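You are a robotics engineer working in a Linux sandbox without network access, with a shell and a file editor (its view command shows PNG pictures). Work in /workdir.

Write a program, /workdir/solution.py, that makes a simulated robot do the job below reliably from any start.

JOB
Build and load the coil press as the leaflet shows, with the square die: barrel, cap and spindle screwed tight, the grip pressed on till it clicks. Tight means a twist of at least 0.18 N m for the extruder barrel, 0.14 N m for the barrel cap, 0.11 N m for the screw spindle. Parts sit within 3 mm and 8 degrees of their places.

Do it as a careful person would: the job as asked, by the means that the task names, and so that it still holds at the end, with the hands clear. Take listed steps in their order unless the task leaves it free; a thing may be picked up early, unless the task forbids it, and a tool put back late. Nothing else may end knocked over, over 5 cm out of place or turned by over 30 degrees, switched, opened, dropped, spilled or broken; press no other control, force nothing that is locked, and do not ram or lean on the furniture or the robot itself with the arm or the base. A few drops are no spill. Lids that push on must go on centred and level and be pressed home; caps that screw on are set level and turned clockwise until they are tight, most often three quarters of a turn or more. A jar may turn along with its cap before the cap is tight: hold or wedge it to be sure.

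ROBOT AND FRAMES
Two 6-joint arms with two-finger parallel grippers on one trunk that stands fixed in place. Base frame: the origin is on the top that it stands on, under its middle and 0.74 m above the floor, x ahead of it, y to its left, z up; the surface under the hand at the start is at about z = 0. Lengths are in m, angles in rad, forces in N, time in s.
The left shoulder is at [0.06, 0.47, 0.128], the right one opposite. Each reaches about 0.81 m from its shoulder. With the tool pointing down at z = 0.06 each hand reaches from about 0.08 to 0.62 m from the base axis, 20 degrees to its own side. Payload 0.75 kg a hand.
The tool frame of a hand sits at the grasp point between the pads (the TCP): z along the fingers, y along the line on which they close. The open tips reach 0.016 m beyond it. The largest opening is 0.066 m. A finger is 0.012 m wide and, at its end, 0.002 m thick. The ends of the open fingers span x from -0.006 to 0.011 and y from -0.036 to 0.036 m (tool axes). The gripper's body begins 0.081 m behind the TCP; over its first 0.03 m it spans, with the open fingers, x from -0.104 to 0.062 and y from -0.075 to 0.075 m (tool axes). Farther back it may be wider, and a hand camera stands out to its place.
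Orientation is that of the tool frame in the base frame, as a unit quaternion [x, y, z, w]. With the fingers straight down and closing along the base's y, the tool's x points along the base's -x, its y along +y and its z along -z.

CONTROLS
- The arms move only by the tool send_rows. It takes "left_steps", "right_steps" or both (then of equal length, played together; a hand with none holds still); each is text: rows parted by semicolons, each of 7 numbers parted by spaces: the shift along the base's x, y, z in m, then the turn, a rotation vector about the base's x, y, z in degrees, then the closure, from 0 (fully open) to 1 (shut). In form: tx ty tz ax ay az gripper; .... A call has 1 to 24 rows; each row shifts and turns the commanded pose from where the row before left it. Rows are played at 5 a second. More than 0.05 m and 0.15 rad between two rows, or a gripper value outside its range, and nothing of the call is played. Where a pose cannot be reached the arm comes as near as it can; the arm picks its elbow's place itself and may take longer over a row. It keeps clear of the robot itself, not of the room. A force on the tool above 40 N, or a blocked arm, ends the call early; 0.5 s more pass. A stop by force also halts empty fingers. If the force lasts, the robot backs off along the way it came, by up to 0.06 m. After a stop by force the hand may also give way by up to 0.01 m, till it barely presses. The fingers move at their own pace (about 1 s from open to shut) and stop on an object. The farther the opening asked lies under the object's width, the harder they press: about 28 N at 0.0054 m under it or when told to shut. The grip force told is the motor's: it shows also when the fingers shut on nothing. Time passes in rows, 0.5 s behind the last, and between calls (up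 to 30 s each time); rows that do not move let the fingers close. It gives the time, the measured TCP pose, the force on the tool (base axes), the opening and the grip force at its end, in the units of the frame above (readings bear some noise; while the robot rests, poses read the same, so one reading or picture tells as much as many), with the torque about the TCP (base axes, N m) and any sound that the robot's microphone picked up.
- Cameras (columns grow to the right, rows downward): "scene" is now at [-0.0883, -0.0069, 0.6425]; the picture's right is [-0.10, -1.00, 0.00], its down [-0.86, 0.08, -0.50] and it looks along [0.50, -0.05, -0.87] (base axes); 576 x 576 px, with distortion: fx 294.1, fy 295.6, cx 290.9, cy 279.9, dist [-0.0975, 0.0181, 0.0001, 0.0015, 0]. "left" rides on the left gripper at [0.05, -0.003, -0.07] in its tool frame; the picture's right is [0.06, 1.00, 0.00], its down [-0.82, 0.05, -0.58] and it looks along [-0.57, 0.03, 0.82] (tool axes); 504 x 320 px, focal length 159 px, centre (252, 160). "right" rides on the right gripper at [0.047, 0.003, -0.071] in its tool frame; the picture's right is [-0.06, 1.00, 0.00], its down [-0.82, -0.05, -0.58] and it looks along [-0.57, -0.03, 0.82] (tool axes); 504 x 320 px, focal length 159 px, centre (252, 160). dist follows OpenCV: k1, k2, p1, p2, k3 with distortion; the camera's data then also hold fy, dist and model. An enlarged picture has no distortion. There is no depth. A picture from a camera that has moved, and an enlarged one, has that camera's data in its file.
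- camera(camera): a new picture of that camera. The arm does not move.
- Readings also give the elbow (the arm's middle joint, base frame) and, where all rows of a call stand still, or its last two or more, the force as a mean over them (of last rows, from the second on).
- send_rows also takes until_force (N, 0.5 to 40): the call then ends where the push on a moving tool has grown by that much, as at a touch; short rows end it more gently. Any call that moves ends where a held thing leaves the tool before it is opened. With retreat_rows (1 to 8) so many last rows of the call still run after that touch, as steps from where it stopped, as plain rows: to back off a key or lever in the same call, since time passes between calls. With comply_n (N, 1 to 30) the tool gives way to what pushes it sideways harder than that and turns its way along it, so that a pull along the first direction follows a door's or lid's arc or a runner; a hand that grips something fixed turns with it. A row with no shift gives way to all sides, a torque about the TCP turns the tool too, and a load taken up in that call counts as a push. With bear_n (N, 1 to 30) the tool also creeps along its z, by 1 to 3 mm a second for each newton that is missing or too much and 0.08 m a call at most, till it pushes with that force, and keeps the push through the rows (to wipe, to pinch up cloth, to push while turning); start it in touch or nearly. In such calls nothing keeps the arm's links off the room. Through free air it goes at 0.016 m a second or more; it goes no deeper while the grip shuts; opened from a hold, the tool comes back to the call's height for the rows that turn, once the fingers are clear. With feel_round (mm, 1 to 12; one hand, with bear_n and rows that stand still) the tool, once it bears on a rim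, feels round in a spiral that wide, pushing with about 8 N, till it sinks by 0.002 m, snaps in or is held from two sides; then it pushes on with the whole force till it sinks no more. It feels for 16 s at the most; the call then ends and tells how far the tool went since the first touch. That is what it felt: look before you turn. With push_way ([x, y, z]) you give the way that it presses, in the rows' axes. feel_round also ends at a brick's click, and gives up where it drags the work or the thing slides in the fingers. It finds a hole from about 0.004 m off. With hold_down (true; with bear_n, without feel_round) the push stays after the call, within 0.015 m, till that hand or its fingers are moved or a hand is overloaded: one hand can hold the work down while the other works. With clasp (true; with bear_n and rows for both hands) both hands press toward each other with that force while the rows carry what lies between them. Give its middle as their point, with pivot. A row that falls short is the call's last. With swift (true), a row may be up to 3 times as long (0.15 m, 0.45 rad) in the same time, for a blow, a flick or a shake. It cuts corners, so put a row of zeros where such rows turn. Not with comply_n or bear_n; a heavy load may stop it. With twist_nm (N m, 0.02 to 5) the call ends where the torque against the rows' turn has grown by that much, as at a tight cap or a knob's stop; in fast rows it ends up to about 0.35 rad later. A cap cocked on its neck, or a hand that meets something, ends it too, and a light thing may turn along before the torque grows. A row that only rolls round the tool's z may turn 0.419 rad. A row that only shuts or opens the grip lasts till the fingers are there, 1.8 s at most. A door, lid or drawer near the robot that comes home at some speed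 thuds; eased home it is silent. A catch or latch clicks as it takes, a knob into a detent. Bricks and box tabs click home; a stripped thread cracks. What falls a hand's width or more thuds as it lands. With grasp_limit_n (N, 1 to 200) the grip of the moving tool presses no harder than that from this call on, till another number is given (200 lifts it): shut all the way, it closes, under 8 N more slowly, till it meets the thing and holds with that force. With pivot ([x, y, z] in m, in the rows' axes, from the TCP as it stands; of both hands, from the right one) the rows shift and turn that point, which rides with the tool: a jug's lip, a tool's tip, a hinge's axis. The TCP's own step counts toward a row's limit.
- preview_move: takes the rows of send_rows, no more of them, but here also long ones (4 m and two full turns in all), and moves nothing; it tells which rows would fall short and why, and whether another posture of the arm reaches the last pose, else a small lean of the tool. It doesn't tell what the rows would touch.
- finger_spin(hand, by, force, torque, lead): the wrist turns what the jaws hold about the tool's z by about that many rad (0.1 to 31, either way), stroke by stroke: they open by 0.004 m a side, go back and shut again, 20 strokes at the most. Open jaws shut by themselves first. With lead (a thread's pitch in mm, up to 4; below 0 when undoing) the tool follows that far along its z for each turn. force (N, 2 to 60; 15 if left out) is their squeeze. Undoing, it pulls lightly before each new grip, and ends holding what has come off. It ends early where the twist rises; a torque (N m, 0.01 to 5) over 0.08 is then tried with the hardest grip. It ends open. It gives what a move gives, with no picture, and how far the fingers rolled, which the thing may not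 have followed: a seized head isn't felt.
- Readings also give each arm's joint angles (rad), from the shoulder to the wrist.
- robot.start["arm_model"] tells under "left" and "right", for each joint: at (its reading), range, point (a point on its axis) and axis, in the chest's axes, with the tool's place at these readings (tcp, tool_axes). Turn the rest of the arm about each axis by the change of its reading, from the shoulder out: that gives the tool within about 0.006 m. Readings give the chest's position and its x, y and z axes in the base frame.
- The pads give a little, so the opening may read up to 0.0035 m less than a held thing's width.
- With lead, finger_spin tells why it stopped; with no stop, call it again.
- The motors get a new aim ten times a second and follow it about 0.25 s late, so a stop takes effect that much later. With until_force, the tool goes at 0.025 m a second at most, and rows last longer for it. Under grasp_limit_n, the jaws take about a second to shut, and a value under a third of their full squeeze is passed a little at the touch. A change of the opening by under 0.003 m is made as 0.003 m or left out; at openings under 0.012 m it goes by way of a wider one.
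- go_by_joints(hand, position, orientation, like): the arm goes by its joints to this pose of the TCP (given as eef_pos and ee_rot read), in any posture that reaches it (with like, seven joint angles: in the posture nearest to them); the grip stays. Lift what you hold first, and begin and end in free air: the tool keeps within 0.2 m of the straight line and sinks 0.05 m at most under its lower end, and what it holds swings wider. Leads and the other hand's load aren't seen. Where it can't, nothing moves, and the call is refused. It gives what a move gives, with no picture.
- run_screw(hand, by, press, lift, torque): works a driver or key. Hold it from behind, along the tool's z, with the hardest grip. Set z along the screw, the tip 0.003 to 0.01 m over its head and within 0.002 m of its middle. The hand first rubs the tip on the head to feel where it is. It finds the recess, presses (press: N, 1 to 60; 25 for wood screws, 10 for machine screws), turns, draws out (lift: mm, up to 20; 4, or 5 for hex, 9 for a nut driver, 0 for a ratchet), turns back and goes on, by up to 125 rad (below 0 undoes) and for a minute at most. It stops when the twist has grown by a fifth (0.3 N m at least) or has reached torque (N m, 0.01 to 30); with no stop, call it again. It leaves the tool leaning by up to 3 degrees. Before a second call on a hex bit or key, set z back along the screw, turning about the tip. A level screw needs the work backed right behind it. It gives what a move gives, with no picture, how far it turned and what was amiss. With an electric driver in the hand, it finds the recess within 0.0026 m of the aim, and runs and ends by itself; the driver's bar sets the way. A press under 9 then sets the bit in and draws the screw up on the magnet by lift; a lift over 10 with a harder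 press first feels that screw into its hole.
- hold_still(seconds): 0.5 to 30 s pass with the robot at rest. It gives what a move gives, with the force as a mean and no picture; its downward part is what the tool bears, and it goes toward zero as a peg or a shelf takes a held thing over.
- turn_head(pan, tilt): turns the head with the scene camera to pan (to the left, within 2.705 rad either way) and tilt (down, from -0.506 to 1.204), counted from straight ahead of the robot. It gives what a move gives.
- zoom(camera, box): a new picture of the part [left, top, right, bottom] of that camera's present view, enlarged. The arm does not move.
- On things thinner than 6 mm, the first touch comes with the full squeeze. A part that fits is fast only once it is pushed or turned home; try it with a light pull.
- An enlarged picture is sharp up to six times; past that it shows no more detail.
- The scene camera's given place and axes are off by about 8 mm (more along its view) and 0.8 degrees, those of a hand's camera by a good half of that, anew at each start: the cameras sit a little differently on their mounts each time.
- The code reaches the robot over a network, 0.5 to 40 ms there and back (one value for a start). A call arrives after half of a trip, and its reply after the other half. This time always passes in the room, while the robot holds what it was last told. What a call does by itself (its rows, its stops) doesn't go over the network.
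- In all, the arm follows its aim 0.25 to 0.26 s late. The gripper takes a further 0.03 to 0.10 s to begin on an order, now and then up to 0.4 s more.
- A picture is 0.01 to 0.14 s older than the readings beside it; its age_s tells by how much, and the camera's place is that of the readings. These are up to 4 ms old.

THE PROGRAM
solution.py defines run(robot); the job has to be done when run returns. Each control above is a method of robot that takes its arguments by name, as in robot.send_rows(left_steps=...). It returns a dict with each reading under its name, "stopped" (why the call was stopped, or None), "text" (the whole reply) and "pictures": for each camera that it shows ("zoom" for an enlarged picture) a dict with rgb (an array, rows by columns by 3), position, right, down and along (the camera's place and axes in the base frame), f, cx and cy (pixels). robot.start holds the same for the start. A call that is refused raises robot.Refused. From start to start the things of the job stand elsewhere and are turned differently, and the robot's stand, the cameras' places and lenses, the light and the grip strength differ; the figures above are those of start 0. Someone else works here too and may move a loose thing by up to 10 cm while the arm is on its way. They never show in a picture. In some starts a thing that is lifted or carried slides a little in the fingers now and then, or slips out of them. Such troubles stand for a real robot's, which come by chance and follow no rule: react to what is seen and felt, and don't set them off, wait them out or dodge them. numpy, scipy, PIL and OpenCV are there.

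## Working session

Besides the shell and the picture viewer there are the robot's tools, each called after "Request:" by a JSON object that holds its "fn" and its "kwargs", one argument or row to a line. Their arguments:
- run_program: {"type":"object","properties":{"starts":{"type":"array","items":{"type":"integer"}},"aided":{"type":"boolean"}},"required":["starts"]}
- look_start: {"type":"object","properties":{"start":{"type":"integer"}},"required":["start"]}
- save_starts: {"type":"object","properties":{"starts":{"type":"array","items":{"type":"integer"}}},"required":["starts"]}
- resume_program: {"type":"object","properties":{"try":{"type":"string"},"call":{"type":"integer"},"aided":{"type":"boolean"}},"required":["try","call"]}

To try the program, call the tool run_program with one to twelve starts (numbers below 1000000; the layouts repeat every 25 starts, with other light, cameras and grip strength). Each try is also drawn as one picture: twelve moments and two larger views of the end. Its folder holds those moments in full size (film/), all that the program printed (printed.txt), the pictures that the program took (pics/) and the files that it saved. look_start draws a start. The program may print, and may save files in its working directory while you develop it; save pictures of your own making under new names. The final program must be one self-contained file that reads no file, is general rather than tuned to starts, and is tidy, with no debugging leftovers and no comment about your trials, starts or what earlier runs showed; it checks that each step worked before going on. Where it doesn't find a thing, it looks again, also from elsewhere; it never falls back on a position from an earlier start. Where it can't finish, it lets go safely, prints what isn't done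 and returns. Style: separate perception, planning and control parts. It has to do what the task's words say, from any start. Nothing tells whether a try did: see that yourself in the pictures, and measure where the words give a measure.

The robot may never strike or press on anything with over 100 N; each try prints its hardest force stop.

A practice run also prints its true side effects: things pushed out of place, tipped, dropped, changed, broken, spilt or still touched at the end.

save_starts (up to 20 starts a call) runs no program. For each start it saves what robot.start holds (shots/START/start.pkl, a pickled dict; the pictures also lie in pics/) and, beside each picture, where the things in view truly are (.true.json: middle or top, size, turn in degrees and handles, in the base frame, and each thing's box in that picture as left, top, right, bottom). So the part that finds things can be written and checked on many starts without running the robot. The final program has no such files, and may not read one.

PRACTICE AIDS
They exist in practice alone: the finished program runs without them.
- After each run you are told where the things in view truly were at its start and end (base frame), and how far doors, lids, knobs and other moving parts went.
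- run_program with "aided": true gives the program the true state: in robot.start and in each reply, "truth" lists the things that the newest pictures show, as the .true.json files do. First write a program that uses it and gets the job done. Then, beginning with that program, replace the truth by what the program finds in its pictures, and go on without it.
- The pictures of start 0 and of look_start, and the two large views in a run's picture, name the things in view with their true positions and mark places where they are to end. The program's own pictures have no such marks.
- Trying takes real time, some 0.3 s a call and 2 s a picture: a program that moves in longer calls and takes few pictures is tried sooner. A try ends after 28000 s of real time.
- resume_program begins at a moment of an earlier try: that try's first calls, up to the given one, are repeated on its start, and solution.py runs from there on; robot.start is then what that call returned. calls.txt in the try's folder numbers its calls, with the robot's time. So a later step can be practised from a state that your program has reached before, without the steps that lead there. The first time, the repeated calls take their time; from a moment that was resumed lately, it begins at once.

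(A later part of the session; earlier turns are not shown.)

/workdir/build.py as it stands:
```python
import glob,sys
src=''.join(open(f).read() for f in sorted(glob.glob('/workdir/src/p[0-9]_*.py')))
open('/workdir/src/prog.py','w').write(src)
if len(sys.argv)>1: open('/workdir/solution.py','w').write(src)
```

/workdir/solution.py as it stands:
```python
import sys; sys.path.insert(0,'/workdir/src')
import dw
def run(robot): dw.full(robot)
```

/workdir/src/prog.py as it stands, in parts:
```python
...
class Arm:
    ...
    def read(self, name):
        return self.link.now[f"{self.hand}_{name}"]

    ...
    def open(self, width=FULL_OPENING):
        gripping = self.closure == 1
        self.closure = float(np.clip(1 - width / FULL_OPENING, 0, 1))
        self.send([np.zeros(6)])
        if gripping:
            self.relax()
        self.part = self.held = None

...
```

```bash
cd /workdir && cat src/p0_head.py src/p4_control.py
```

```text
"""Builds and loads the coil press as its leaflet shows.

Parts of this file: geometry, part models, perception, planning, control, the job.
Lengths are in m and angles in rad, except in the part models, which are in mm.
"""
from dataclasses import dataclass, replace
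from functools import cached_property
from itertools import product, tee

import cv2
import numpy as np
from scipy.optimize import least_squares, minimize
from scipy.spatial.transform import Rotation


class Trouble(Exception):
    """A step did not work out; the message says what was seen or felt."""


# ======================================================================================
# Geometry
# ======================================================================================

X, Y, Z = np.eye(3)


def rot(vector):
    return Rotation.from_rotvec(vector).as_matrix()


def rotvec(matrix):
    return Rotation.from_matrix(matrix).as_rotvec()


def rot_y(angle):
    c, s = np.cos(angle), np.sin(angle)
    return np.array([[c, 0, s], [0, 1, 0], [-s, 0, c]])


def rot_z(angle):
    c, s = np.cos(angle), np.sin(angle)
    return np.array([[c, -s, 0], [s, c, 0], [0, 0, 1]])


def norm(vector):
    return float(np.linalg.norm(vector))


def unit(vector):
    return np.asarray(vector, float) / (norm(vector) + 1e-12)


def wrap(angle, period=2 * np.pi):
    return (angle + period / 2) % period - period / 2


def angle_between(a, b):
    return float(np.arccos(np.clip(unit(a) @ unit(b), -1, 1)))


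def turn_onto(a, b):
    """The least rotation that takes direction a to direction b."""
    axis = np.cross(a, b)
    if norm(axis) < 1e-9:
        axis = np.cross(a, X if abs(unit(a)[0]) < 0.9 else Y)
    return rot(unit(axis) * angle_between(a, b))


def around(count, start=0.0):
    return start + np.arange(count) * 2 * np.pi / count


def heading(azimuth):
    return np.array([np.cos(azimuth), np.sin(azimuth), 0.0])


class Pose:
    """A rigid transform: rotation R, then shift p."""

    def __init__(self, R=None, p=(0, 0, 0)):
        self.R = np.eye(3) if R is None else R
        self.p = np.array(p, float)

    def __matmul__(self, other):
        return Pose(self.R @ other.R, self.p + self.R @ other.p)

    def __call__(self, points):
        return np.asarray(points) @ self.R.T + self.p

    @property
    def inv(self):
        return Pose(self.R.T, -self.R.T @ self.p)

    @property
    def axis(self):
        return self.R[:, 2]

    @property
    def yaw(self):
        return float(np.arctan2(self.R[1, 0], self.R[0, 0]))

    def at(self, height):
        """The point that far along the pose's own z."""
        return self.p + height * self.axis

    def shifted(self, shift):
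        return Pose(self.R, self.p + shift)

    def turned(self, R, about):
        return Pose(R @ self.R, about + R @ (self.p - about))

    def toward(self, other, share):
        return Pose(rot(share * rotvec(other.R @ self.R.T)) @ self.R,
                    self.p + share * (other.p - self.p))


# ======================================================================================
# Control
# ======================================================================================

FULL_OPENING = 0.066
STIFFNESS = np.array([43, 140, 200, 78, 37, 10.4])      # of the joints, N m per rad


class Link:
    """Passes calls to the robot and keeps the newest readings."""

    def __init__(self, robot):
        self.robot, self.now = robot, robot.start

    def __call__(self, control, **arguments):
        try:
            reply = getattr(self.robot, control)(**arguments)
        except self.robot.Refused as refusal:
            raise Trouble(f"the robot refused: {refusal}") from refusal
        if "left_eef_pos" in reply:
            self.now = reply
        return reply


class Arm:
    """One arm with its camera. Its poses are corrected for the joints' zero errors."""

    def __init__(self, link, hand):
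        self.link, self.hand = link, hand
        self.chain = Chain(link.now, hand)
        self.offsets = np.zeros(6)      # true joint angles minus their readings
        self.shift = np.zeros(3)        # from the frame of its readings to the working frame
        self.slack = np.zeros(6)        # where each command stands in its dead band
        self.closure = 0.0
        self.parked = False
        self.lens = link.now["pictures"][hand]
        given = self.read_pose.inv @ camera_pose(self.lens)
        self.mount = find_mount(View(self.lens, given), self.opening)
        self.cast = np.zeros(2)         # of its camera's colours
        self.part, self.held = None, None       # what it holds, and where in the tool frame

    def read(self, name):
        return self.link.now[f"{self.hand}_{name}"]

    @property
    def read_pose(self):
        return Pose(Rotation.from_quat(self.read("ee_rot")).as_matrix(), self.read("eef_pos"))

    @property
    def q(self):
        return self.chain.inverse(self.read_pose.shifted(self.shift)) + self.offsets

    @property
    def pose(self):
        return self.chain.forward(self.q)

    @property
    def eye(self):
        return self.pose(self.mount.p)

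    @property
    def opening(self):
        return self.read("opening")

    @property
    def load(self):
        """The pose of what it holds."""
        return self.pose @ self.held

    def rebase(self, shift):
        self.shift = self.shift + shift
        self.chain.shoulder = self.chain.shoulder + shift

    def spheres(self):
        load = self.held(self.part.shape.hull) if self.part else ()
        return hand_spheres(self.opening, load)

    def carrying(self, target, tool):
        """The tool pose nearest to a given one that puts the load's foot and axis on a target."""
        load = tool @ self.held
        R = turn_onto(load.axis, target.axis)
        if self.part is DIE:
            R = rot_z(wrap(target.yaw - Pose(R @ load.R).yaw, np.pi / 2)) @ R
        return tool.turned(R, load.p).shifted(target.p - load.p)

    def send(self, steps, **options):
        """Play rows of shift and turn; returns why they were stopped, if they were."""
        for first in range(0, len(steps), 24):
            rows = [" ".join(f"{v:.6f}" for v in (*step[:3], *np.degrees(step[3:]), self.closure))
                    for step in steps[first:first + 24]]
            reply = self.link("send_rows", **{f"{self.hand}_steps": ";".join(rows)}, **options)
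            if reply["stopped"]:
                self.relax()
                return reply["stopped"]
        return None

    def relax(self):
        """Note that the robot has put the command onto the measured pose."""
        droop, play = self.chain.dead_band(self.q)
        self.slack = np.clip(-droop, -play, play)

    def follow(self, path, force=None, rest=1, **options):
        """Go through joint postures, one a row, taking up the dead bands on the way.

        With a force, the tool is taken to be in touch, and bears on the work that hard.
        """
        start = last = self.q
        droop, play = self.chain.dead_band(start)
        aims, side = [start + droop + self.slack], np.clip(self.slack / play, -1, 1)
        for q in path:
            droop, play = self.chain.dead_band(q)
            moving = np.abs(q - last) > 0.25 * np.sqrt(play * 0.002)
            side, last = np.where(moving, np.sign(q - last), side), np.where(moving, q, last)
            bend = 0 if force is None else force @ self.chain.jacobian(q, PINCH)[:3] / STIFFNESS
            aims.append(last + droop + side * play + bend)
        poses = [self.chain.forward(aim - self.offsets) for aim in aims]
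        steps = []
        for a, b in zip(poses, poses[1:]):
            step = np.r_[b.p - a.p, rotvec(b.R @ a.R.T)]
            count = 1 + int(max(norm(step[:3]) / 0.048, norm(step[3:]) / 0.145))
            steps += [step / count] * count
        stopped = self.send(steps + [np.zeros(6)] * rest, **options)
        if not stopped:
            self.slack = aims[-1] - droop - self.q
        if not stopped and force is None:
            moved = (np.abs(self.q - start) > 0.004) & (np.abs(side) == 1)
            self.slack = np.where(moved, side * play, np.clip(self.slack, -play, play))
        return stopped

    def line(self, goal, step=0.012, **options):
        """Go straight to a pose, by about step a row."""
        start = self.pose
        span = max(norm(goal.p - start.p), 0.15 * norm(rotvec(goal.R @ start.R.T)))
        count = 1 + int(span / step)
        path = [self.chain.inverse(start.toward(goal, (i + 1) / count)) for i in range(count)]
        return self.follow(path, **options)

    def swing(self, start, centre, angle, sink=0.0, **options):
        """Turn from a pose about the vertical through a point, sinking by so much."""
        shares = np.linspace(0, 1, 2 + int(abs(angle) / 0.125))[1:]
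        poses = [start.turned(rot_z(s * angle), centre).shifted(-s * sink * Z) for s in shares]
        return self.follow([self.chain.inverse(pose) for pose in poses], **options)

    def settle(self, goal, point=PINCH, aside=0.0005, height=0.0015, tilt=0.02, tries=8):
        """Correct until a point of the tool frame is in its place within these tolerances.

        Joints that would have to cross their dead band first are spared where others will do.
        """
        weights, stalled = 1 / np.array([aside, aside, height, tilt, tilt, tilt]), []
        for _ in range(tries):
            q, pose, play = self.q, self.pose, self.chain.dead_band(self.q)[1]
            miss = weights * np.r_[goal(point) - pose(point), rotvec(goal.R @ pose.R.T)]
            slopes = weights[:, None] * self.chain.jacobian(q, point)

            def correction(free):
                used = slopes * free
                damping = np.diag(0.02 * (slopes ** 2).sum(0))
                step = np.linalg.solve(used.T @ used + damping, used.T @ miss)
                doubt = 0.12 * (np.abs(np.sign(step) * play - self.slack) + np.abs(step) + play / 4)
                return norm(np.r_[slopes @ step - miss, (slopes * doubt * free).ravel()]), step

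            _, step = min(map(correction, product((0, 1), repeat=6)), key=lambda c: c[0])
            if norm(miss) < 1 or not step.any() or self.follow([q + step]):
                break
            if norm(slopes @ (self.q - q)) > 0.25 * norm(slopes @ step):
                stalled = []
            elif np.abs(sum(stalled := [*stalled, step])).max() > 0.012:    # it is blocked
                self.slack = self.slack + sum(stalled)
                break

    def travel(self, postures):
        """Go by the joints through some postures, easing in and out."""
        corners = np.array([self.q, *postures])
        marks = np.r_[0, np.cumsum([joint_span(a, b) + 1e-9 for a, b in zip(corners, corners[1:])])]
        share = np.linspace(0, 1, 3 + int(marks[-1] / 0.08))[1:]
        along = marks[-1] * (share - 0.12 * np.sin(2 * np.pi * share))
        return self.follow(np.column_stack([np.interp(along, marks, q) for q in corners.T]))

    def open(self, width=FULL_OPENING):
        gripping = self.closure == 1
        self.closure = float(np.clip(1 - width / FULL_OPENING, 0, 1))
        self.send([np.zeros(6)])
        if gripping:
            self.relax()
        self.part = self.held = None

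    def shut(self, squeeze):
        self.closure = 1.0
        self.send([np.zeros(6)], grasp_limit_n=squeeze)

    def bear_down(self):
        """Press straight down ever harder, then ease off; returns whether something clicked."""
        goal = self.pose.shifted(-0.002 * Z)
        for force in (10, 18, 24, 29, 34):
            stopped = self.line(goal, force=-force * Z, rest=3)
            clicked = any(sound in self.link.now["text"] for sound in ("snap", "click"))
            if clicked or stopped:
                break
        self.line(self.pose, force=0 * Z)
        return clicked

    def outlook(self, tool):
        """The geometry of the hand's whole view at a tool pose."""
        return View(self.lens, tool @ self.mount)

    def mask(self, view, tool, load=True):
        """Hide the fingers in a view, and what they hold."""
        for side in (1, -1):
            view.hide(tool(finger_points(self.opening, side)), 2)
        if load and self.part:
            view.hide_body(self.part.shape, tool @ self.held)
        return view

    def look(self, points=None, margin=0.0, load=True):
        """A new view from the hand, enlarged on some points."""
        view = take_view(self.link, self.hand, self.outlook(self.pose), points, margin)
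        view.chroma[..., :2] -= self.cast
        return self.mask(view, self.pose, load)


def take_view(link, camera, whole, points, margin):
    """A new picture of a camera whose whole view is given, enlarged to show some points."""
    share, centre = 1.0, whole.size / 2
    if points is not None:
        pixels = whole.project(points)
        extent = np.ptp(pixels, axis=0) + 2 * margin / max(whole.pixel_size(points.mean(0)), 1e-4)
        share = np.clip((extent / whole.size).max(), 1 / 5.5, 1)
        centre = (pixels.min(0) + pixels.max(0)) / 2
    half = whole.size * share / 2
    centre = np.clip(centre, half, whole.size - half)
    box = [float(v) for v in (*(centre - half), *(centre + half))]
    return View(link("zoom", camera=camera, box=box)["pictures"]["zoom"], whole.pose)
```

```bash
cd /workdir && python build.py x && cp solution.py runs/sol_072.py && grep -n "open(\|pickle\|truth" solution.py | grep -v "arm.open\|def open" ; python -c "import ast;ast.parse(open('solution.py').read())"; wc solution.py
```

```text
831:    def in_the_open(pose):
843:               key=lambda seen: seen.score * in_the_open(seen.pose))
  2507  14651 122778 solution.py
```

Request:
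{"fn": "run_program", "kwargs": {
  "starts": [1122,1123,1124,1100,1101,1102,1103,1104,1105,1106,1107,1108]
}}

```text
start 1122: the program ran to its end; ended at 1717 s after 764 calls; force stops 0; side effects: none; picture: runs/072_start1122/film.png
truly, at the start (base frame, m): extruder stand middle [0.53, -0.075, 0.046], turned 90.0 degrees; sealing ring middle [0.49, -0.345, 0.023], turned 90.0 degrees; square die middle [0.58, -0.295, 0.023], turned 90.0 degrees; terracotta clay plug middle [0.429, -0.044, 0.024], turned 34.0 degrees; white clay plug middle [0.357, 0.149, 0.016], turned 91.0 degrees; extruder piston middle [0.602, 0.169, 0.022], turned -12.0 degrees; extruder barrel middle [0.393, -0.267, 0.033], turned 81.0 degrees; barrel cap middle [0.43, 0.054, 0.023], turned -115.0 degrees; screw spindle middle [0.474, 0.324, 0.012], turned -71.0 degrees; black hand grip middle [0.669, 0.201, 0.01], turned -178.0 degrees; coil press leaflet middle [0.225, -0.063, 0.133], turned 91.0 degrees; coil press ware board middle [0.51, -0.075, 0.02], turned 90.0 degrees; strap die middle [0.58, -0.225, 0.023], turned 90.0 degrees; teal t-shirt middle [0.382, 0.415, 0.035], its own corners (two of the hem, then the upper outer ends) [[0.462, 0.409, 0.002], [0.383, 0.389, 0.001], [0.364, 0.513, 0.001], [0.442, 0.342, 0.003]], the middle of its top edge [0.289, 0.467, 0.002], 18% lying open; round die middle [0.58, -0.365, 0.023], turned 90.0 degrees
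truly, at the end (base frame, m): extruder stand middle [0.528, -0.075, 0.046], turned 91.0 degrees; sealing ring middle [0.529, -0.076, 0.064], turned 87.0 degrees; terracotta clay plug middle [0.528, -0.075, 0.098], turned -39.0 degrees; white clay plug middle [0.527, -0.075, 0.122], turned 0.0 degrees; extruder piston middle [0.528, -0.075, 0.144], turned -106.0 degrees; extruder barrel middle [0.528, -0.075, 0.114], turned 31.0 degrees; barrel cap middle [0.528, -0.075, 0.161], turned 57.0 degrees; screw spindle middle [0.528, -0.075, 0.193], turned -122.0 degrees; black hand grip middle [0.528, -0.075, 0.227], turned 76.0 degrees; blue towel middle [0.323, -0.541, 0.019], its own corners [[0.266, -0.623, 0.001], [0.216, -0.476, 0.002], [0.312, -0.466, 0.029], [0.437, -0.581, 0.001]], 25% lying open; teal t-shirt middle [0.382, 0.415, 0.035], its own corners (two of the hem, then the upper outer ends) [[0.462, 0.409, 0.002], [0.383, 0.389, 0.001], [0.364, 0.513, 0.001], [0.442, 0.342, 0.003]], the middle of its top edge [0.289, 0.467, 0.002], 18% lying open; folded teal t-shirt middle [0.545, 0.668, 0.031], turned 91.0 degrees; folded teal t-shirt middle [0.537, 0.663, 0.01], turned 89.0 degrees; round die middle [0.58, -0.365, 0.023], turned 90.0 degrees
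The sealing ring is in place.
The square die is in place.
The extruder barrel is down and turns no more under a twist of 0.23 N m.
The extruder barrel is in place.
Trouble: the terracotta clay plug is not where it was seen.
The terracotta clay plug is in place.
The white clay plug is in place.
The extruder piston is in place.
The barrel cap is down and turns no more under a twist of 0.18 N m.
The barrel cap is in place.
The screw spindle is down and turns no more under a twist of 0.14 N m.
The screw spindle is in place.
The black hand grip is in place.
The coil press is built and loaded.

start 1123: the program ran to its end; ended at 1603 s after 687 calls; force stops 0; side effects: none; picture: runs/072_start1123/film.png
truly, at the start (base frame, m): extruder stand middle [0.514, -0.097, 0.046], turned -80.0 degrees; sealing ring middle [0.489, -0.344, 0.023], turned 91.0 degrees; square die middle [0.578, -0.293, 0.023], turned 91.0 degrees; terracotta clay plug middle [0.415, -0.12, 0.024], turned 91.0 degrees; white clay plug middle [0.528, 0.143, 0.024], turned -21.0 degrees; extruder piston middle [0.606, 0.112, 0.022], turned -178.0 degrees; extruder barrel middle [0.49, -0.231, 0.037], turned 72.0 degrees; barrel cap middle [0.408, 0.03, 0.023], turned 94.0 degrees; screw spindle middle [0.512, 0.251, 0.024], turned 131.0 degrees; black hand grip middle [0.603, 0.276, 0.02], turned -169.0 degrees; coil press leaflet middle [0.204, -0.052, 0.133], turned 77.0 degrees; coil press ware board middle [0.504, -0.074, 0.02], turned 91.0 degrees; strap die middle [0.577, -0.223, 0.023], turned 91.0 degrees; round die middle [0.579, -0.363, 0.023], turned 91.0 degrees; teal t-shirt middle [0.382, 0.415, 0.035], its own corners (two of the hem, then the upper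 outer ends) [[0.462, 0.409, 0.002], [0.383, 0.389, 0.001], [0.364, 0.513, 0.001], [0.442, 0.341, 0.003]], the middle of its top edge [0.289, 0.467, 0.002], 18% lying open; blue towel middle [0.322, -0.541, 0.019], its own corners [[0.266, -0.623, 0.001], [0.216, -0.476, 0.002], [0.312, -0.466, 0.029], [0.437, -0.581, 0.001]], 25% lying open
truly, at the end (base frame, m): extruder stand middle [0.512, -0.098, 0.046], turned -79.0 degrees; sealing ring middle [0.511, -0.098, 0.064], turned 90.0 degrees; terracotta clay plug middle [0.512, -0.097, 0.098], turned 113.0 degrees; white clay plug middle [0.511, -0.097, 0.122], turned -129.0 degrees; extruder piston middle [0.511, -0.097, 0.144], turned 74.0 degrees; extruder barrel middle [0.512, -0.098, 0.114], turned -29.0 degrees; barrel cap middle [0.512, -0.098, 0.161], turned -94.0 degrees; screw spindle middle [0.512, -0.098, 0.193], turned -177.0 degrees; black hand grip middle [0.512, -0.098, 0.227], turned 169.0 degrees; blue towel middle [0.322, -0.541, 0.019], its own corners [[0.266, -0.623, 0.001], [0.216, -0.476, 0.002], [0.312, -0.466, 0.029], [0.437, -0.581, 0.001]], 25% lying open; teal t-shirt middle [0.382, 0.415, 0.035], its own corners (two of the hem, then the upper outer ends) [[0.462, 0.409, 0.002], [0.383, 0.389, 0.001], [0.364, 0.513, 0.001], [0.442, 0.341, 0.003]], the middle of its top edge [0.289, 0.467, 0.002], 18% lying open; folded teal t-shirt middle [0.546, 0.668, 0.031], turned 91.0 degrees; folded teal t-shirt middle [0.537, 0.663, 0.01], turned 89.0 degrees; round die middle [0.578, -0.363, 0.023], turned 91.0 degrees
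The sealing ring is in place.
The square die is in place.
The extruder barrel is down and turns no more under a twist of 0.23 N m.
The extruder barrel is in place.
The terracotta clay plug is in place.
The white clay plug is in place.
The extruder piston is in place.
The barrel cap is down and turns no more under a twist of 0.18 N m.
The barrel cap is in place.
The screw spindle is down and turns no more under a twist of 0.14 N m.
The screw spindle is in place.
The black hand grip is in place.
The coil press is built and loaded.

start 1124: the program ran to its end; ended at 1872 s after 821 calls; force stops 1, the hardest at 62 N; side effects: none; picture: runs/072_start1124/film.png
truly, at the start (base frame, m): extruder stand middle [0.53, -0.075, 0.046], turned 90.0 degrees; sealing ring middle [0.49, -0.345, 0.023], turned 90.0 degrees; square die middle [0.58, -0.295, 0.023], turned 90.0 degrees; terracotta clay plug middle [0.394, -0.023, 0.024], turned 3.0 degrees; white clay plug middle [0.665, 0.101, 0.016], turned 88.0 degrees; extruder piston middle [0.653, 0.158, 0.016], turned -167.0 degrees; extruder barrel middle [0.373, -0.282, 0.032], turned -168.0 degrees; barrel cap middle [0.411, 0.054, 0.023], turned 67.0 degrees; screw spindle middle [0.408, 0.182, 0.024], turned 19.0 degrees; black hand grip middle [0.563, 0.222, 0.022], turned -84.0 degrees; coil press leaflet middle [0.214, 0.012, 0.133], turned 85.0 degrees; coil press ware board middle [0.51, -0.075, 0.02], turned 90.0 degrees; strap die middle [0.58, -0.225, 0.023], turned 90.0 degrees; round die middle [0.58, -0.365, 0.023], turned 90.0 degrees; teal t-shirt middle [0.382, 0.415, 0.035], its own corners (two of the hem, then the upper outer ends) [[0.462, 0.409, 0.002], [0.383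, 0.389, 0.001], [0.364, 0.513, 0.001], [0.442, 0.341, 0.003]], the middle of its top edge [0.289, 0.467, 0.002], 18% lying open; blue towel middle [0.322, -0.541, 0.019], its own corners [[0.266, -0.623, 0.001], [0.216, -0.476, 0.002], [0.312, -0.466, 0.029], [0.437, -0.581, 0.001]], 25% lying open
truly, at the end (base frame, m): extruder stand middle [0.529, -0.075, 0.046], turned 90.0 degrees; sealing ring middle [0.529, -0.076, 0.064], turned 69.0 degrees; terracotta clay plug middle [0.53, -0.074, 0.098], turned 43.0 degrees; white clay plug middle [0.529, -0.075, 0.122], turned -99.0 degrees; extruder piston middle [0.53, -0.075, 0.144], turned 128.0 degrees; extruder barrel middle [0.529, -0.075, 0.114], turned 33.0 degrees; barrel cap middle [0.529, -0.075, 0.162], turned -123.0 degrees; screw spindle middle [0.529, -0.075, 0.193], turned 170.0 degrees; black hand grip middle [0.529, -0.075, 0.227], turned -146.0 degrees; blue towel middle [0.322, -0.541, 0.019], its own corners [[0.266, -0.623, 0.001], [0.216, -0.476, 0.002], [0.312, -0.466, 0.029], [0.437, -0.581, 0.001]], 25% lying open; teal t-shirt middle [0.382, 0.415, 0.035], its own corners (two of the hem, then the upper outer ends) [[0.462, 0.409, 0.002], [0.383, 0.389, 0.001], [0.364, 0.513, 0.001], [0.442, 0.341, 0.003]], the middle of its top edge [0.289, 0.467, 0.002], 18% lying open; folded teal t-shirt middle [0.546, 0.668, 0.031], turned 91.0 degrees; folded teal t-shirt middle [0.537, 0.663, 0.01], turned 89.0 degrees; round die middle [0.58, -0.365, 0.023], turned 90.0 degrees
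The sealing ring is in place.
Trouble: stopped in row 12 (right hand): the held thing left the tool; the commanded pose is now the measured one.
Trouble: the square die slipped out of the fingers.
Trouble: the square die slipped out of the fingers.
The square die is in place.
The extruder barrel is down and turns no more under a twist of 0.23 N m.
The extruder barrel is in place.
Trouble: the terracotta clay plug does not lie as it was seen.
The terracotta clay plug is in place.
The white clay plug is in place.
The extruder piston is in place.
The barrel cap is down and turns no more under a twist of 0.18 N m.
The barrel cap is in place.
The screw spindle is down and turns no more under a twist of 0.14 N m.
The screw spindle is in place.
The black hand grip is in place.
The coil press is built and loaded.

start 1100: the program ran to its end; ended at 1695 s after 753 calls; force stops 0; side effects: none; picture: runs/072_start1100/film.png
truly, at the start (base frame, m): extruder stand middle [0.53, -0.075, 0.046], turned 90.0 degrees; sealing ring middle [0.49, -0.345, 0.023], turned 90.0 degrees; square die middle [0.58, -0.295, 0.023], turned 90.0 degrees; terracotta clay plug middle [0.366, 0.052, 0.018], turned -136.0 degrees; white clay plug middle [0.351, 0.119, 0.016], turned 93.0 degrees; extruder piston middle [0.573, 0.119, 0.022], turned -99.0 degrees; extruder barrel middle [0.436, -0.255, 0.037], turned -52.0 degrees; barrel cap middle [0.395, -0.042, 0.023], turned 157.0 degrees; screw spindle middle [0.446, 0.288, 0.012], turned 10.0 degrees; black hand grip middle [0.549, 0.269, 0.021], turned 152.0 degrees; coil press leaflet middle [0.207, -0.02, 0.133], turned 91.0 degrees; coil press ware board middle [0.51, -0.075, 0.02], turned 90.0 degrees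; teal t-shirt middle [0.382, 0.415, 0.035], its own corners (two of the hem, then the upper outer ends) [[0.462, 0.409, 0.002], [0.383, 0.389, 0.001], [0.364, 0.513, 0.001], [0.442, 0.341, 0.003]], the middle of its top edge [0.289, 0.467, 0.002], 18% lying open; strap die middle [0.58, -0.225, 0.023], turned 90.0 degrees; round die middle [0.58, -0.365, 0.023], turned 90.0 degrees; blue towel middle [0.322, -0.541, 0.019], its own corners [[0.266, -0.623, 0.001], [0.216, -0.476, 0.002], [0.312, -0.466, 0.029], [0.437, -0.581, 0.001]], 25% lying open
truly, at the end (base frame, m): extruder stand middle [0.529, -0.076, 0.046], turned 90.0 degrees; sealing ring middle [0.529, -0.076, 0.064], turned 88.0 degrees; terracotta clay plug middle [0.528, -0.076, 0.098], turned 132.0 degrees; white clay plug middle [0.528, -0.075, 0.122], turned -38.0 degrees; extruder piston middle [0.529, -0.076, 0.144], turned -133.0 degrees; extruder barrel middle [0.529, -0.076, 0.114], turned -12.0 degrees; barrel cap middle [0.529, -0.076, 0.162], turned -48.0 degrees; screw spindle middle [0.529, -0.076, 0.193], turned -117.0 degrees; black hand grip middle [0.529, -0.076, 0.227], turned -31.0 degrees; blue towel middle [0.322, -0.541, 0.019], its own corners [[0.266, -0.623, 0.001], [0.216, -0.476, 0.002], [0.312, -0.466, 0.029], [0.437, -0.581, 0.001]], 25% lying open; teal t-shirt middle [0.382, 0.415, 0.035], its own corners (two of the hem, then the upper outer ends) [[0.462, 0.409, 0.002], [0.383, 0.389, 0.001], [0.364, 0.513, 0.001], [0.442, 0.341, 0.003]], the middle of its top edge [0.289, 0.467, 0.002], 18% lying open; folded teal t-shirt middle [0.546, 0.668, 0.031], turned 91.0 degrees; folded teal t-shirt middle [0.537, 0.663, 0.01], turned 89.0 degrees; round die middle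 [0.58, -0.366, 0.023], turned 90.0 degrees
The sealing ring stayed on the rim.
The sealing ring is in place.
The square die is in place.
The extruder barrel is down and turns no more under a twist of 0.23 N m.
The extruder barrel is in place.
The terracotta clay plug is in place.
The white clay plug is in place.
The extruder piston is in place.
The barrel cap is down and turns no more under a twist of 0.18 N m.
The barrel cap is in place.
The screw spindle is down and turns no more under a twist of 0.14 N m.
The screw spindle is in place.
The black hand grip is in place.
The coil press is built and loaded.

start 1101: the program ran to its end; ended at 1806 s after 791 calls; force stops 0; side effects: none; picture: runs/072_start1101/film.png
truly, at the start (base frame, m): extruder stand middle [0.53, -0.075, 0.046], turned 90.0 degrees; sealing ring middle [0.49, -0.345, 0.023], turned 90.0 degrees; square die middle [0.58, -0.295, 0.023], turned 90.0 degrees; terracotta clay plug middle [0.393, -0.024, 0.024], turned 55.0 degrees; white clay plug middle [0.508, 0.122, 0.024], turned -124.0 degrees; extruder piston middle [0.399, 0.106, 0.022], turned 153.0 degrees; extruder barrel middle [0.399, -0.265, 0.036], turned -172.0 degrees; barrel cap middle [0.667, 0.171, 0.011], turned 81.0 degrees; screw spindle middle [0.618, 0.256, 0.021], turned 129.0 degrees; black hand grip middle [0.49, 0.22, 0.022], turned -23.0 degrees; coil press leaflet middle [0.213, -0.087, 0.133], turned 90.0 degrees; strap die middle [0.58, -0.225, 0.023], turned 90.0 degrees; coil press ware board middle [0.51, -0.075, 0.02], turned 90.0 degrees; round die middle [0.58, -0.365, 0.023], turned 90.0 degrees; blue towel middle [0.322, -0.541, 0.019], its own corners [[0.266, -0.623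, 0.001], [0.216, -0.476, 0.002], [0.312, -0.466, 0.029], [0.437, -0.581, 0.001]], 25% lying open; teal t-shirt middle [0.382, 0.415, 0.035], its own corners (two of the hem, then the upper outer ends) [[0.462, 0.409, 0.002], [0.383, 0.389, 0.001], [0.364, 0.513, 0.001], [0.442, 0.341, 0.003]], the middle of its top edge [0.289, 0.467, 0.002], 18% lying open
truly, at the end (base frame, m): extruder stand middle [0.53, -0.076, 0.046], turned 90.0 degrees; sealing ring middle [0.531, -0.076, 0.064], turned 87.0 degrees; terracotta clay plug middle [0.53, -0.075, 0.098], turned 11.0 degrees; white clay plug middle [0.531, -0.076, 0.122], turned -107.0 degrees; extruder piston middle [0.53, -0.075, 0.144], turned 118.0 degrees; extruder barrel middle [0.53, -0.076, 0.114], turned 63.0 degrees; barrel cap middle [0.53, -0.076, 0.161], turned -173.0 degrees; screw spindle middle [0.53, -0.076, 0.193], turned -123.0 degrees; black hand grip middle [0.53, -0.076, 0.227], turned -154.0 degrees; blue towel middle [0.322, -0.541, 0.019], its own corners [[0.266, -0.623, 0.001], [0.216, -0.476, 0.002], [0.312, -0.466, 0.029], [0.437, -0.581, 0.001]], 25% lying open; teal t-shirt middle [0.382, 0.415, 0.035], its own corners (two of the hem, then the upper outer ends) [[0.462, 0.409, 0.002], [0.383, 0.389, 0.001], [0.364, 0.513, 0.001], [0.442, 0.341, 0.003]], the middle of its top edge [0.289, 0.467, 0.002], 18% lying open; folded teal t-shirt middle [0.546, 0.668, 0.031], turned 91.0 degrees; folded teal t-shirt middle [0.537, 0.663, 0.01], turned 89.0 degrees; round die middle [0.58, -0.365, 0.023], turned 90.0 degrees
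The sealing ring is in place.
The square die is in place.
The extruder barrel is down and turns no more under a twist of 0.23 N m.
The extruder barrel is in place.
The terracotta clay plug is in place.
Trouble: the white clay plug does not lie as it was seen.
The white clay plug is in place.
The extruder piston is in place.
The barrel cap is down and turns no more under a twist of 0.18 N m.
The barrel cap is in place.
The screw spindle is down and turns no more under a twist of 0.14 N m.
The screw spindle is in place.
The black hand grip is in place.
The coil press is built and loaded.

start 1102: the program ran to its end; ended at 1866 s after 815 calls; force stops 0; side effects: none; picture: runs/072_start1102/film.png
truly, at the start (base frame, m): extruder stand middle [0.53, -0.075, 0.046], turned 90.0 degrees; sealing ring middle [0.49, -0.345, 0.023], turned 90.0 degrees; square die middle [0.58, -0.295, 0.023], turned 90.0 degrees; terracotta clay plug middle [0.674, 0.051, 0.012], turned 25.0 degrees; white clay plug middle [0.403, -0.118, 0.024], turned 106.0 degrees; extruder piston middle [0.609, 0.042, 0.022], turned -149.0 degrees; extruder barrel middle [0.388, -0.328, 0.035], turned 101.0 degrees; barrel cap middle [0.481, 0.144, 0.023], turned 107.0 degrees; screw spindle middle [0.522, 0.29, 0.018], turned 60.0 degrees; black hand grip middle [0.628, 0.271, 0.02], turned -41.0 degrees; coil press leaflet middle [0.244, -0.032, 0.133], turned 93.0 degrees; folded teal t-shirt middle [0.546, 0.668, 0.031], turned 91.0 degrees; folded teal t-shirt middle [0.537, 0.663, 0.01], turned 89.0 degrees; teal t-shirt middle [0.382, 0.415, 0.035], its own corners (two of the hem, then the upper outer ends) [[0.462, 0.409, 0.002], [0.383, 0.389, 0.001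], [0.364, 0.513, 0.001], [0.442, 0.341, 0.003]], the middle of its top edge [0.289, 0.467, 0.002], 18% lying open; coil press ware board middle [0.51, -0.075, 0.02], turned 90.0 degrees; strap die middle [0.58, -0.225, 0.023], turned 90.0 degrees
truly, at the end (base frame, m): extruder stand middle [0.53, -0.075, 0.046], turned 90.0 degrees; sealing ring middle [0.53, -0.075, 0.064], turned 86.0 degrees; extruder barrel middle [0.53, -0.075, 0.114], turned 29.0 degrees; barrel cap middle [0.53, -0.075, 0.161], turned -93.0 degrees; screw spindle middle [0.53, -0.075, 0.193], turned -126.0 degrees; black hand grip middle [0.53, -0.075, 0.227], turned -170.0 degrees; blue towel middle [0.322, -0.541, 0.019], its own corners [[0.266, -0.623, 0.001], [0.216, -0.476, 0.002], [0.312, -0.466, 0.029], [0.437, -0.581, 0.001]], 25% lying open; teal t-shirt middle [0.382, 0.415, 0.035], its own corners (two of the hem, then the upper outer ends) [[0.462, 0.409, 0.002], [0.383, 0.389, 0.001], [0.364, 0.513, 0.001], [0.442, 0.341, 0.003]], the middle of its top edge [0.289, 0.467, 0.002], 18% lying open; folded teal t-shirt middle [0.546, 0.668, 0.031], turned 91.0 degrees; folded teal t-shirt middle [0.537, 0.663, 0.01], turned 89.0 degrees; round die middle [0.58, -0.365, 0.023], turned 90.0 degrees
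The sealing ring is in place.
The square die is in place.
The extruder barrel is down and turns no more under a twist of 0.23 N m.
The extruder barrel is in place.
The terracotta clay plug is in place.
The white clay plug is in place.
The extruder piston is in place.
The barrel cap is down and turns no more under a twist of 0.18 N m.
The barrel cap is in place.
The screw spindle is down and turns no more under a twist of 0.14 N m.
The screw spindle is in place.
Trouble: the fingers missed the black hand grip.
Trouble: the black hand grip is not where it was seen.
The black hand grip is in place.
The coil press is built and loaded.

start 1103: the program ran to its end; ended at 1679 s after 712 calls; force stops 0; side effects: none; picture: runs/072_start1103/film.png
truly, at the start (base frame, m): extruder stand middle [0.531, -0.073, 0.046], turned 88.0 degrees; sealing ring middle [0.482, -0.342, 0.023], turned 88.0 degrees; square die middle [0.574, -0.295, 0.023], turned 88.0 degrees; terracotta clay plug middle [0.598, 0.073, 0.024], turned -154.0 degrees; white clay plug middle [0.43, 0.003, 0.024], turned 12.0 degrees; extruder piston middle [0.424, 0.062, 0.022], turned 95.0 degrees; extruder barrel middle [0.374, -0.284, 0.033], turned 148.0 degrees; barrel cap middle [0.499, 0.068, 0.023], turned 78.0 degrees; screw spindle middle [0.59, 0.272, 0.017], turned 106.0 degrees; black hand grip middle [0.529, 0.195, 0.022], turned -36.0 degrees; coil press leaflet middle [0.231, -0.064, 0.133], turned 88.0 degrees; strap die middle [0.576, -0.225, 0.023], turned 88.0 degrees; coil press ware board middle [0.511, -0.073, 0.02], turned 88.0 degrees; round die middle [0.571, -0.365, 0.023], turned 88.0 degrees; teal t-shirt middle [0.382, 0.415, 0.035], its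 own corners (two of the hem, then the upper outer ends) [[0.462, 0.409, 0.002], [0.383, 0.389, 0.001], [0.364, 0.513, 0.001], [0.442, 0.342, 0.003]], the middle of its top edge [0.289, 0.467, 0.002], 18% lying open; blue towel middle [0.323, -0.541, 0.019], its own corners [[0.266, -0.623, 0.001], [0.216, -0.476, 0.002], [0.312, -0.466, 0.029], [0.437, -0.581, 0.001]], 25% lying open
truly, at the end (base frame, m): extruder stand middle [0.528, -0.074, 0.046], turned 90.0 degrees; sealing ring middle [0.528, -0.075, 0.064], turned 87.0 degrees; square die middle [0.527, -0.074, 0.081], turned -179.0 degrees; terracotta clay plug middle [0.527, -0.074, 0.098], turned 101.0 degrees; white clay plug middle [0.527, -0.073, 0.122], turned -28.0 degrees; extruder piston middle [0.527, -0.074, 0.144], turned 40.0 degrees; extruder barrel middle [0.528, -0.074, 0.114], turned -100.0 degrees; barrel cap middle [0.528, -0.074, 0.161], turned -120.0 degrees; screw spindle middle [0.528, -0.074, 0.193], turned -138.0 degrees; black hand grip middle [0.528, -0.074, 0.227], turned -99.0 degrees; blue towel middle [0.323, -0.541, 0.019], its own corners [[0.266, -0.623, 0.001], [0.216, -0.476, 0.002], [0.312, -0.466, 0.029], [0.437, -0.581, 0.001]], 25% lying open; teal t-shirt middle [0.382, 0.415, 0.035], its own corners (two of the hem, then the upper outer ends) [[0.462, 0.409, 0.002], [0.383, 0.389, 0.001], [0.364, 0.513, 0.001], [0.442, 0.342, 0.003]], the middle of its top edge [0.289, 0.467, 0.002], 18% lying open; folded teal t-shirt middle [0.545, 0.668, 0.031], turned 91.0 degrees; folded teal t-shirt middle [0.537, 0.663, 0.01], turned 89.0 degrees; round die middle [0.571, -0.365, 0.023], turned 88.0 degrees
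The sealing ring is in place.
The square die is in place.
Trouble: the extruder barrel is not where it was seen.
The extruder barrel is down and turns no more under a twist of 0.23 N m.
The extruder barrel is in place.
The terracotta clay plug is in place.
The white clay plug is in place.
The extruder piston is in place.
The barrel cap is down and turns no more under a twist of 0.18 N m.
The barrel cap is in place.
The screw spindle is down and turns no more under a twist of 0.14 N m.
The screw spindle is in place.
The black hand grip is in place.
The coil press is built and loaded.

start 1104: the program ran to its end; ended at 1897 s after 852 calls; force stops 0; side effects: none; picture: runs/072_start1104/film.png
truly, at the start (base frame, m): extruder stand middle [0.547, -0.071, 0.046], turned 91.0 degrees; sealing ring middle [0.512, -0.342, 0.023], turned 91.0 degrees; square die middle [0.601, -0.29, 0.023], turned 91.0 degrees; terracotta clay plug middle [0.435, -0.033, 0.024], turned 168.0 degrees; white clay plug middle [0.61, 0.038, 0.024], turned 93.0 degrees; extruder piston middle [0.538, 0.117, 0.022], turned -100.0 degrees; extruder barrel middle [0.368, -0.244, 0.025], turned -171.0 degrees; barrel cap middle [0.415, 0.087, 0.023], turned 151.0 degrees; screw spindle middle [0.341, 0.164, 0.012], turned -111.0 degrees; black hand grip middle [0.594, 0.261, 0.022], turned 106.0 degrees; coil press leaflet middle [0.233, -0.094, 0.133], turned 91.0 degrees; coil press ware board middle [0.527, -0.072, 0.02], turned 91.0 degrees; strap die middle [0.599, -0.22, 0.023], turned 91.0 degrees; round die middle [0.602, -0.36, 0.023], turned 91.0 degrees; blue towel middle [0.322, -0.541, 0.019], its own corners [[0.266, -0.623, 0.001], [0.216,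 -0.476, 0.002], [0.312, -0.466, 0.029], [0.437, -0.581, 0.001]], 25% lying open; teal t-shirt middle [0.382, 0.415, 0.035], its own corners (two of the hem, then the upper outer ends) [[0.462, 0.409, 0.002], [0.383, 0.389, 0.001], [0.364, 0.513, 0.001], [0.442, 0.341, 0.003]], the middle of its top edge [0.289, 0.467, 0.002], 18% lying open
truly, at the end (base frame, m): extruder stand middle [0.545, -0.072, 0.046], turned 92.0 degrees; sealing ring middle [0.545, -0.073, 0.064], turned -111.0 degrees; square die middle [0.545, -0.073, 0.081], turned 91.0 degrees; terracotta clay plug middle [0.546, -0.071, 0.098], turned 116.0 degrees; white clay plug middle [0.546, -0.073, 0.122], turned -17.0 degrees; extruder piston middle [0.545, -0.072, 0.144], turned 152.0 degrees; extruder barrel middle [0.545, -0.072, 0.114], turned -46.0 degrees; barrel cap middle [0.545, -0.072, 0.161], turned -5.0 degrees; screw spindle middle [0.545, -0.072, 0.193], turned 133.0 degrees; black hand grip middle [0.545, -0.072, 0.227], turned 62.0 degrees; blue towel middle [0.322, -0.541, 0.019], its own corners [[0.266, -0.623, 0.001], [0.216, -0.476, 0.002], [0.312, -0.466, 0.029], [0.437, -0.581, 0.001]], 25% lying open; teal t-shirt middle [0.382, 0.415, 0.035], its own corners (two of the hem, then the upper outer ends) [[0.462, 0.409, 0.002], [0.383, 0.389, 0.001], [0.364, 0.513, 0.001], [0.442, 0.341, 0.003]], the middle of its top edge [0.289, 0.467, 0.002], 18% lying open; folded teal t-shirt middle [0.546, 0.668, 0.031], turned 91.0 degrees; folded teal t-shirt middle [0.537, 0.663, 0.01], turned 89.0 degrees
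The sealing ring stayed on the rim.
The sealing ring is in place.
The square die is in place.
The extruder barrel is down and turns no more under a twist of 0.23 N m.
The extruder barrel is in place.
The terracotta clay plug is in place.
The white clay plug is in place.
Trouble: the extruder piston does not lie as it was seen.
The extruder piston is in place.
The barrel cap is down and turns no more under a twist of 0.18 N m.
The barrel cap is in place.
The screw spindle is down and turns no more under a twist of 0.14 N m.
The screw spindle is in place.
The black hand grip is in place.
The coil press is built and loaded.

start 1105: the program ran to its end; ended at 1808 s after 798 calls; force stops 0; side effects: none; picture: runs/072_start1105/film.png
truly, at the start (base frame, m): extruder stand middle [0.535, -0.034, 0.046], turned -88.0 degrees; sealing ring middle [0.49, -0.345, 0.023], turned 90.0 degrees; square die middle [0.58, -0.295, 0.023], turned 90.0 degrees; terracotta clay plug middle [0.477, 0.115, 0.024], turned -91.0 degrees; white clay plug middle [0.418, 0.052, 0.024], turned -167.0 degrees; extruder piston middle [0.577, 0.155, 0.022], turned 178.0 degrees; extruder barrel middle [0.395, -0.325, 0.036], turned 139.0 degrees; barrel cap middle [0.651, 0.135, 0.02], turned 180.0 degrees; screw spindle middle [0.356, 0.158, 0.012], turned -133.0 degrees; black hand grip middle [0.385, 0.237, 0.022], turned 5.0 degrees; coil press leaflet middle [0.23, -0.075, 0.133], turned 90.0 degrees; coil press ware board middle [0.51, -0.075, 0.02], turned 90.0 degrees; strap die middle [0.58, -0.225, 0.023], turned 90.0 degrees; teal t-shirt middle [0.382, 0.415, 0.035], its own corners (two of the hem, then the upper outer ends) [[0.462, 0.409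, 0.002], [0.383, 0.389, 0.001], [0.364, 0.513, 0.001], [0.442, 0.341, 0.003]], the middle of its top edge [0.289, 0.467, 0.002], 18% lying open; round die middle [0.58, -0.365, 0.023], turned 90.0 degrees; blue towel middle [0.322, -0.541, 0.019], its own corners [[0.266, -0.623, 0.001], [0.216, -0.476, 0.002], [0.312, -0.466, 0.029], [0.437, -0.581, 0.001]], 25% lying open
truly, at the end (base frame, m): extruder stand middle [0.534, -0.036, 0.046], turned -88.0 degrees; sealing ring middle [0.534, -0.035, 0.064], turned -2.0 degrees; terracotta clay plug middle [0.535, -0.035, 0.098], turned -40.0 degrees; white clay plug middle [0.535, -0.036, 0.122], turned -105.0 degrees; extruder piston middle [0.534, -0.035, 0.144], turned -147.0 degrees; extruder barrel middle [0.534, -0.036, 0.114], turned 76.0 degrees; barrel cap middle [0.534, -0.036, 0.161], turned -21.0 degrees; screw spindle middle [0.534, -0.036, 0.193], turned 112.0 degrees; black hand grip middle [0.534, -0.036, 0.227], turned -24.0 degrees; blue towel middle [0.322, -0.541, 0.019], its own corners [[0.266, -0.623, 0.001], [0.216, -0.476, 0.002], [0.312, -0.466, 0.029], [0.437, -0.581, 0.001]], 25% lying open; teal t-shirt middle [0.382, 0.415, 0.035], its own corners (two of the hem, then the upper outer ends) [[0.462, 0.409, 0.002], [0.383, 0.389, 0.001], [0.364, 0.513, 0.001], [0.442, 0.341, 0.003]], the middle of its top edge [0.289, 0.467, 0.002], 18% lying open; folded teal t-shirt middle [0.546, 0.668, 0.031], turned 91.0 degrees; folded teal t-shirt middle [0.537, 0.663, 0.01], turned 89.0 degrees; round die middle [0.58, -0.366, 0.023], turned 90.0 degrees
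The sealing ring is in place.
The square die is in place.
Trouble: the extruder barrel slipped out of the fingers.
The extruder barrel is down and turns no more under a twist of 0.23 N m.
The extruder barrel is in place.
The terracotta clay plug is in place.
The white clay plug is in place.
The extruder piston is in place.
The barrel cap is down and turns no more under a twist of 0.18 N m.
The barrel cap is in place.
The screw spindle is down and turns no more under a twist of 0.14 N m.
The screw spindle is in place.
The black hand grip is in place.
The coil press is built and loaded.

start 1106: the program ran to its end; ended at 1799 s after 819 calls; force stops 0; side effects: none; picture: runs/072_start1106/film.png
truly, at the start (base frame, m): extruder stand middle [0.549, -0.059, 0.046], turned 88.0 degrees; sealing ring middle [0.497, -0.327, 0.023], turned 88.0 degrees; square die middle [0.589, -0.281, 0.023], turned 88.0 degrees; terracotta clay plug middle [0.41, 0.117, 0.024], turned -86.0 degrees; white clay plug middle [0.381, 0.053, 0.016], turned 87.0 degrees; extruder piston middle [0.638, 0.101, 0.022], turned 121.0 degrees; extruder barrel middle [0.444, -0.225, 0.037], turned 72.0 degrees; barrel cap middle [0.53, 0.118, 0.023], turned -16.0 degrees; screw spindle middle [0.533, 0.296, 0.016], turned 112.0 degrees; black hand grip middle [0.601, 0.228, 0.022], turned -64.0 degrees; coil press leaflet middle [0.23, -0.022, 0.133], turned 80.0 degrees; teal t-shirt middle [0.382, 0.415, 0.035], its own corners (two of the hem, then the upper outer ends) [[0.462, 0.409, 0.002], [0.383, 0.389, 0.001], [0.364, 0.513, 0.001], [0.442, 0.341, 0.003]], the middle of its top edge [0.289, 0.467, 0.002], 18% lying open; coil press ware board middle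 [0.529, -0.058, 0.02], turned 88.0 degrees; strap die middle [0.592, -0.211, 0.023], turned 88.0 degrees; round die middle [0.586, -0.351, 0.023], turned 88.0 degrees; blue towel middle [0.322, -0.541, 0.019], its own corners [[0.266, -0.623, 0.001], [0.216, -0.476, 0.002], [0.312, -0.466, 0.029], [0.437, -0.581, 0.001]], 25% lying open
truly, at the end (base frame, m): extruder stand middle [0.547, -0.06, 0.046], turned 90.0 degrees; sealing ring middle [0.547, -0.061, 0.064], turned -8.0 degrees; terracotta clay plug middle [0.547, -0.059, 0.098], turned -113.0 degrees; white clay plug middle [0.547, -0.061, 0.122], turned -99.0 degrees; extruder piston middle [0.546, -0.06, 0.144], turned 6.0 degrees; extruder barrel middle [0.547, -0.06, 0.114], turned 20.0 degrees; barrel cap middle [0.547, -0.06, 0.161], turned 143.0 degrees; screw spindle middle [0.547, -0.06, 0.193], turned -154.0 degrees; black hand grip middle [0.547, -0.06, 0.227], turned -135.0 degrees; blue towel middle [0.322, -0.541, 0.019], its own corners [[0.266, -0.623, 0.001], [0.216, -0.476, 0.002], [0.312, -0.466, 0.029], [0.437, -0.581, 0.001]], 25% lying open; teal t-shirt middle [0.382, 0.415, 0.035], its own corners (two of the hem, then the upper outer ends) [[0.462, 0.409, 0.002], [0.383, 0.389, 0.001], [0.364, 0.513, 0.001], [0.442, 0.341, 0.003]], the middle of its top edge [0.289, 0.467, 0.002], 18% lying open; folded teal t-shirt middle [0.546, 0.668, 0.031], turned 91.0 degrees; folded teal t-shirt middle [0.537, 0.663, 0.01], turned 89.0 degrees; round die middle [0.586, -0.351, 0.023], turned 88.0 degrees
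The sealing ring is in place.
The square die is in place.
The extruder barrel is down and turns no more under a twist of 0.23 N m.
The extruder barrel is in place.
The terracotta clay plug is in place.
Trouble: the white clay plug does not lie as it was seen.
The white clay plug is in place.
The extruder piston is in place.
The barrel cap is down and turns no more under a twist of 0.18 N m.
The barrel cap is in place.
The screw spindle is down and turns no more under a twist of 0.14 N m.
The screw spindle is in place.
The black hand grip is in place.
The coil press is built and loaded.

start 1107: the program ran to its end; ended at 1840 s after 816 calls; force stops 0; side effects: none; picture: runs/072_start1107/film.png
truly, at the start (base frame, m): extruder stand middle [0.53, -0.075, 0.046], turned 90.0 degrees; sealing ring middle [0.49, -0.345, 0.023], turned 90.0 degrees; square die middle [0.58, -0.295, 0.023], turned 90.0 degrees; terracotta clay plug middle [0.556, 0.078, 0.024], turned -17.0 degrees; white clay plug middle [0.356, 0.141, 0.016], turned 88.0 degrees; extruder piston middle [0.626, 0.072, 0.022], turned 125.0 degrees; extruder barrel middle [0.409, -0.317, 0.037], turned -41.0 degrees; barrel cap middle [0.385, -0.129, 0.023], turned -101.0 degrees; screw spindle middle [0.488, 0.232, 0.024], turned -70.0 degrees; black hand grip middle [0.423, 0.272, 0.02], turned -89.0 degrees; coil press leaflet middle [0.207, -0.082, 0.133], turned 90.0 degrees; teal t-shirt middle [0.382, 0.415, 0.035], its own corners (two of the hem, then the upper outer ends) [[0.462, 0.409, 0.002], [0.383, 0.389, 0.001], [0.364, 0.513, 0.001], [0.442, 0.341, 0.003]], the middle of its top edge [0.289, 0.467, 0.002], 18% lying open; coil press ware board middle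 [0.51, -0.075, 0.02], turned 90.0 degrees; folded teal t-shirt middle [0.546, 0.668, 0.031], turned 91.0 degrees; strap die middle [0.58, -0.225, 0.023], turned 90.0 degrees; folded teal t-shirt middle [0.537, 0.663, 0.01], turned 89.0 degrees
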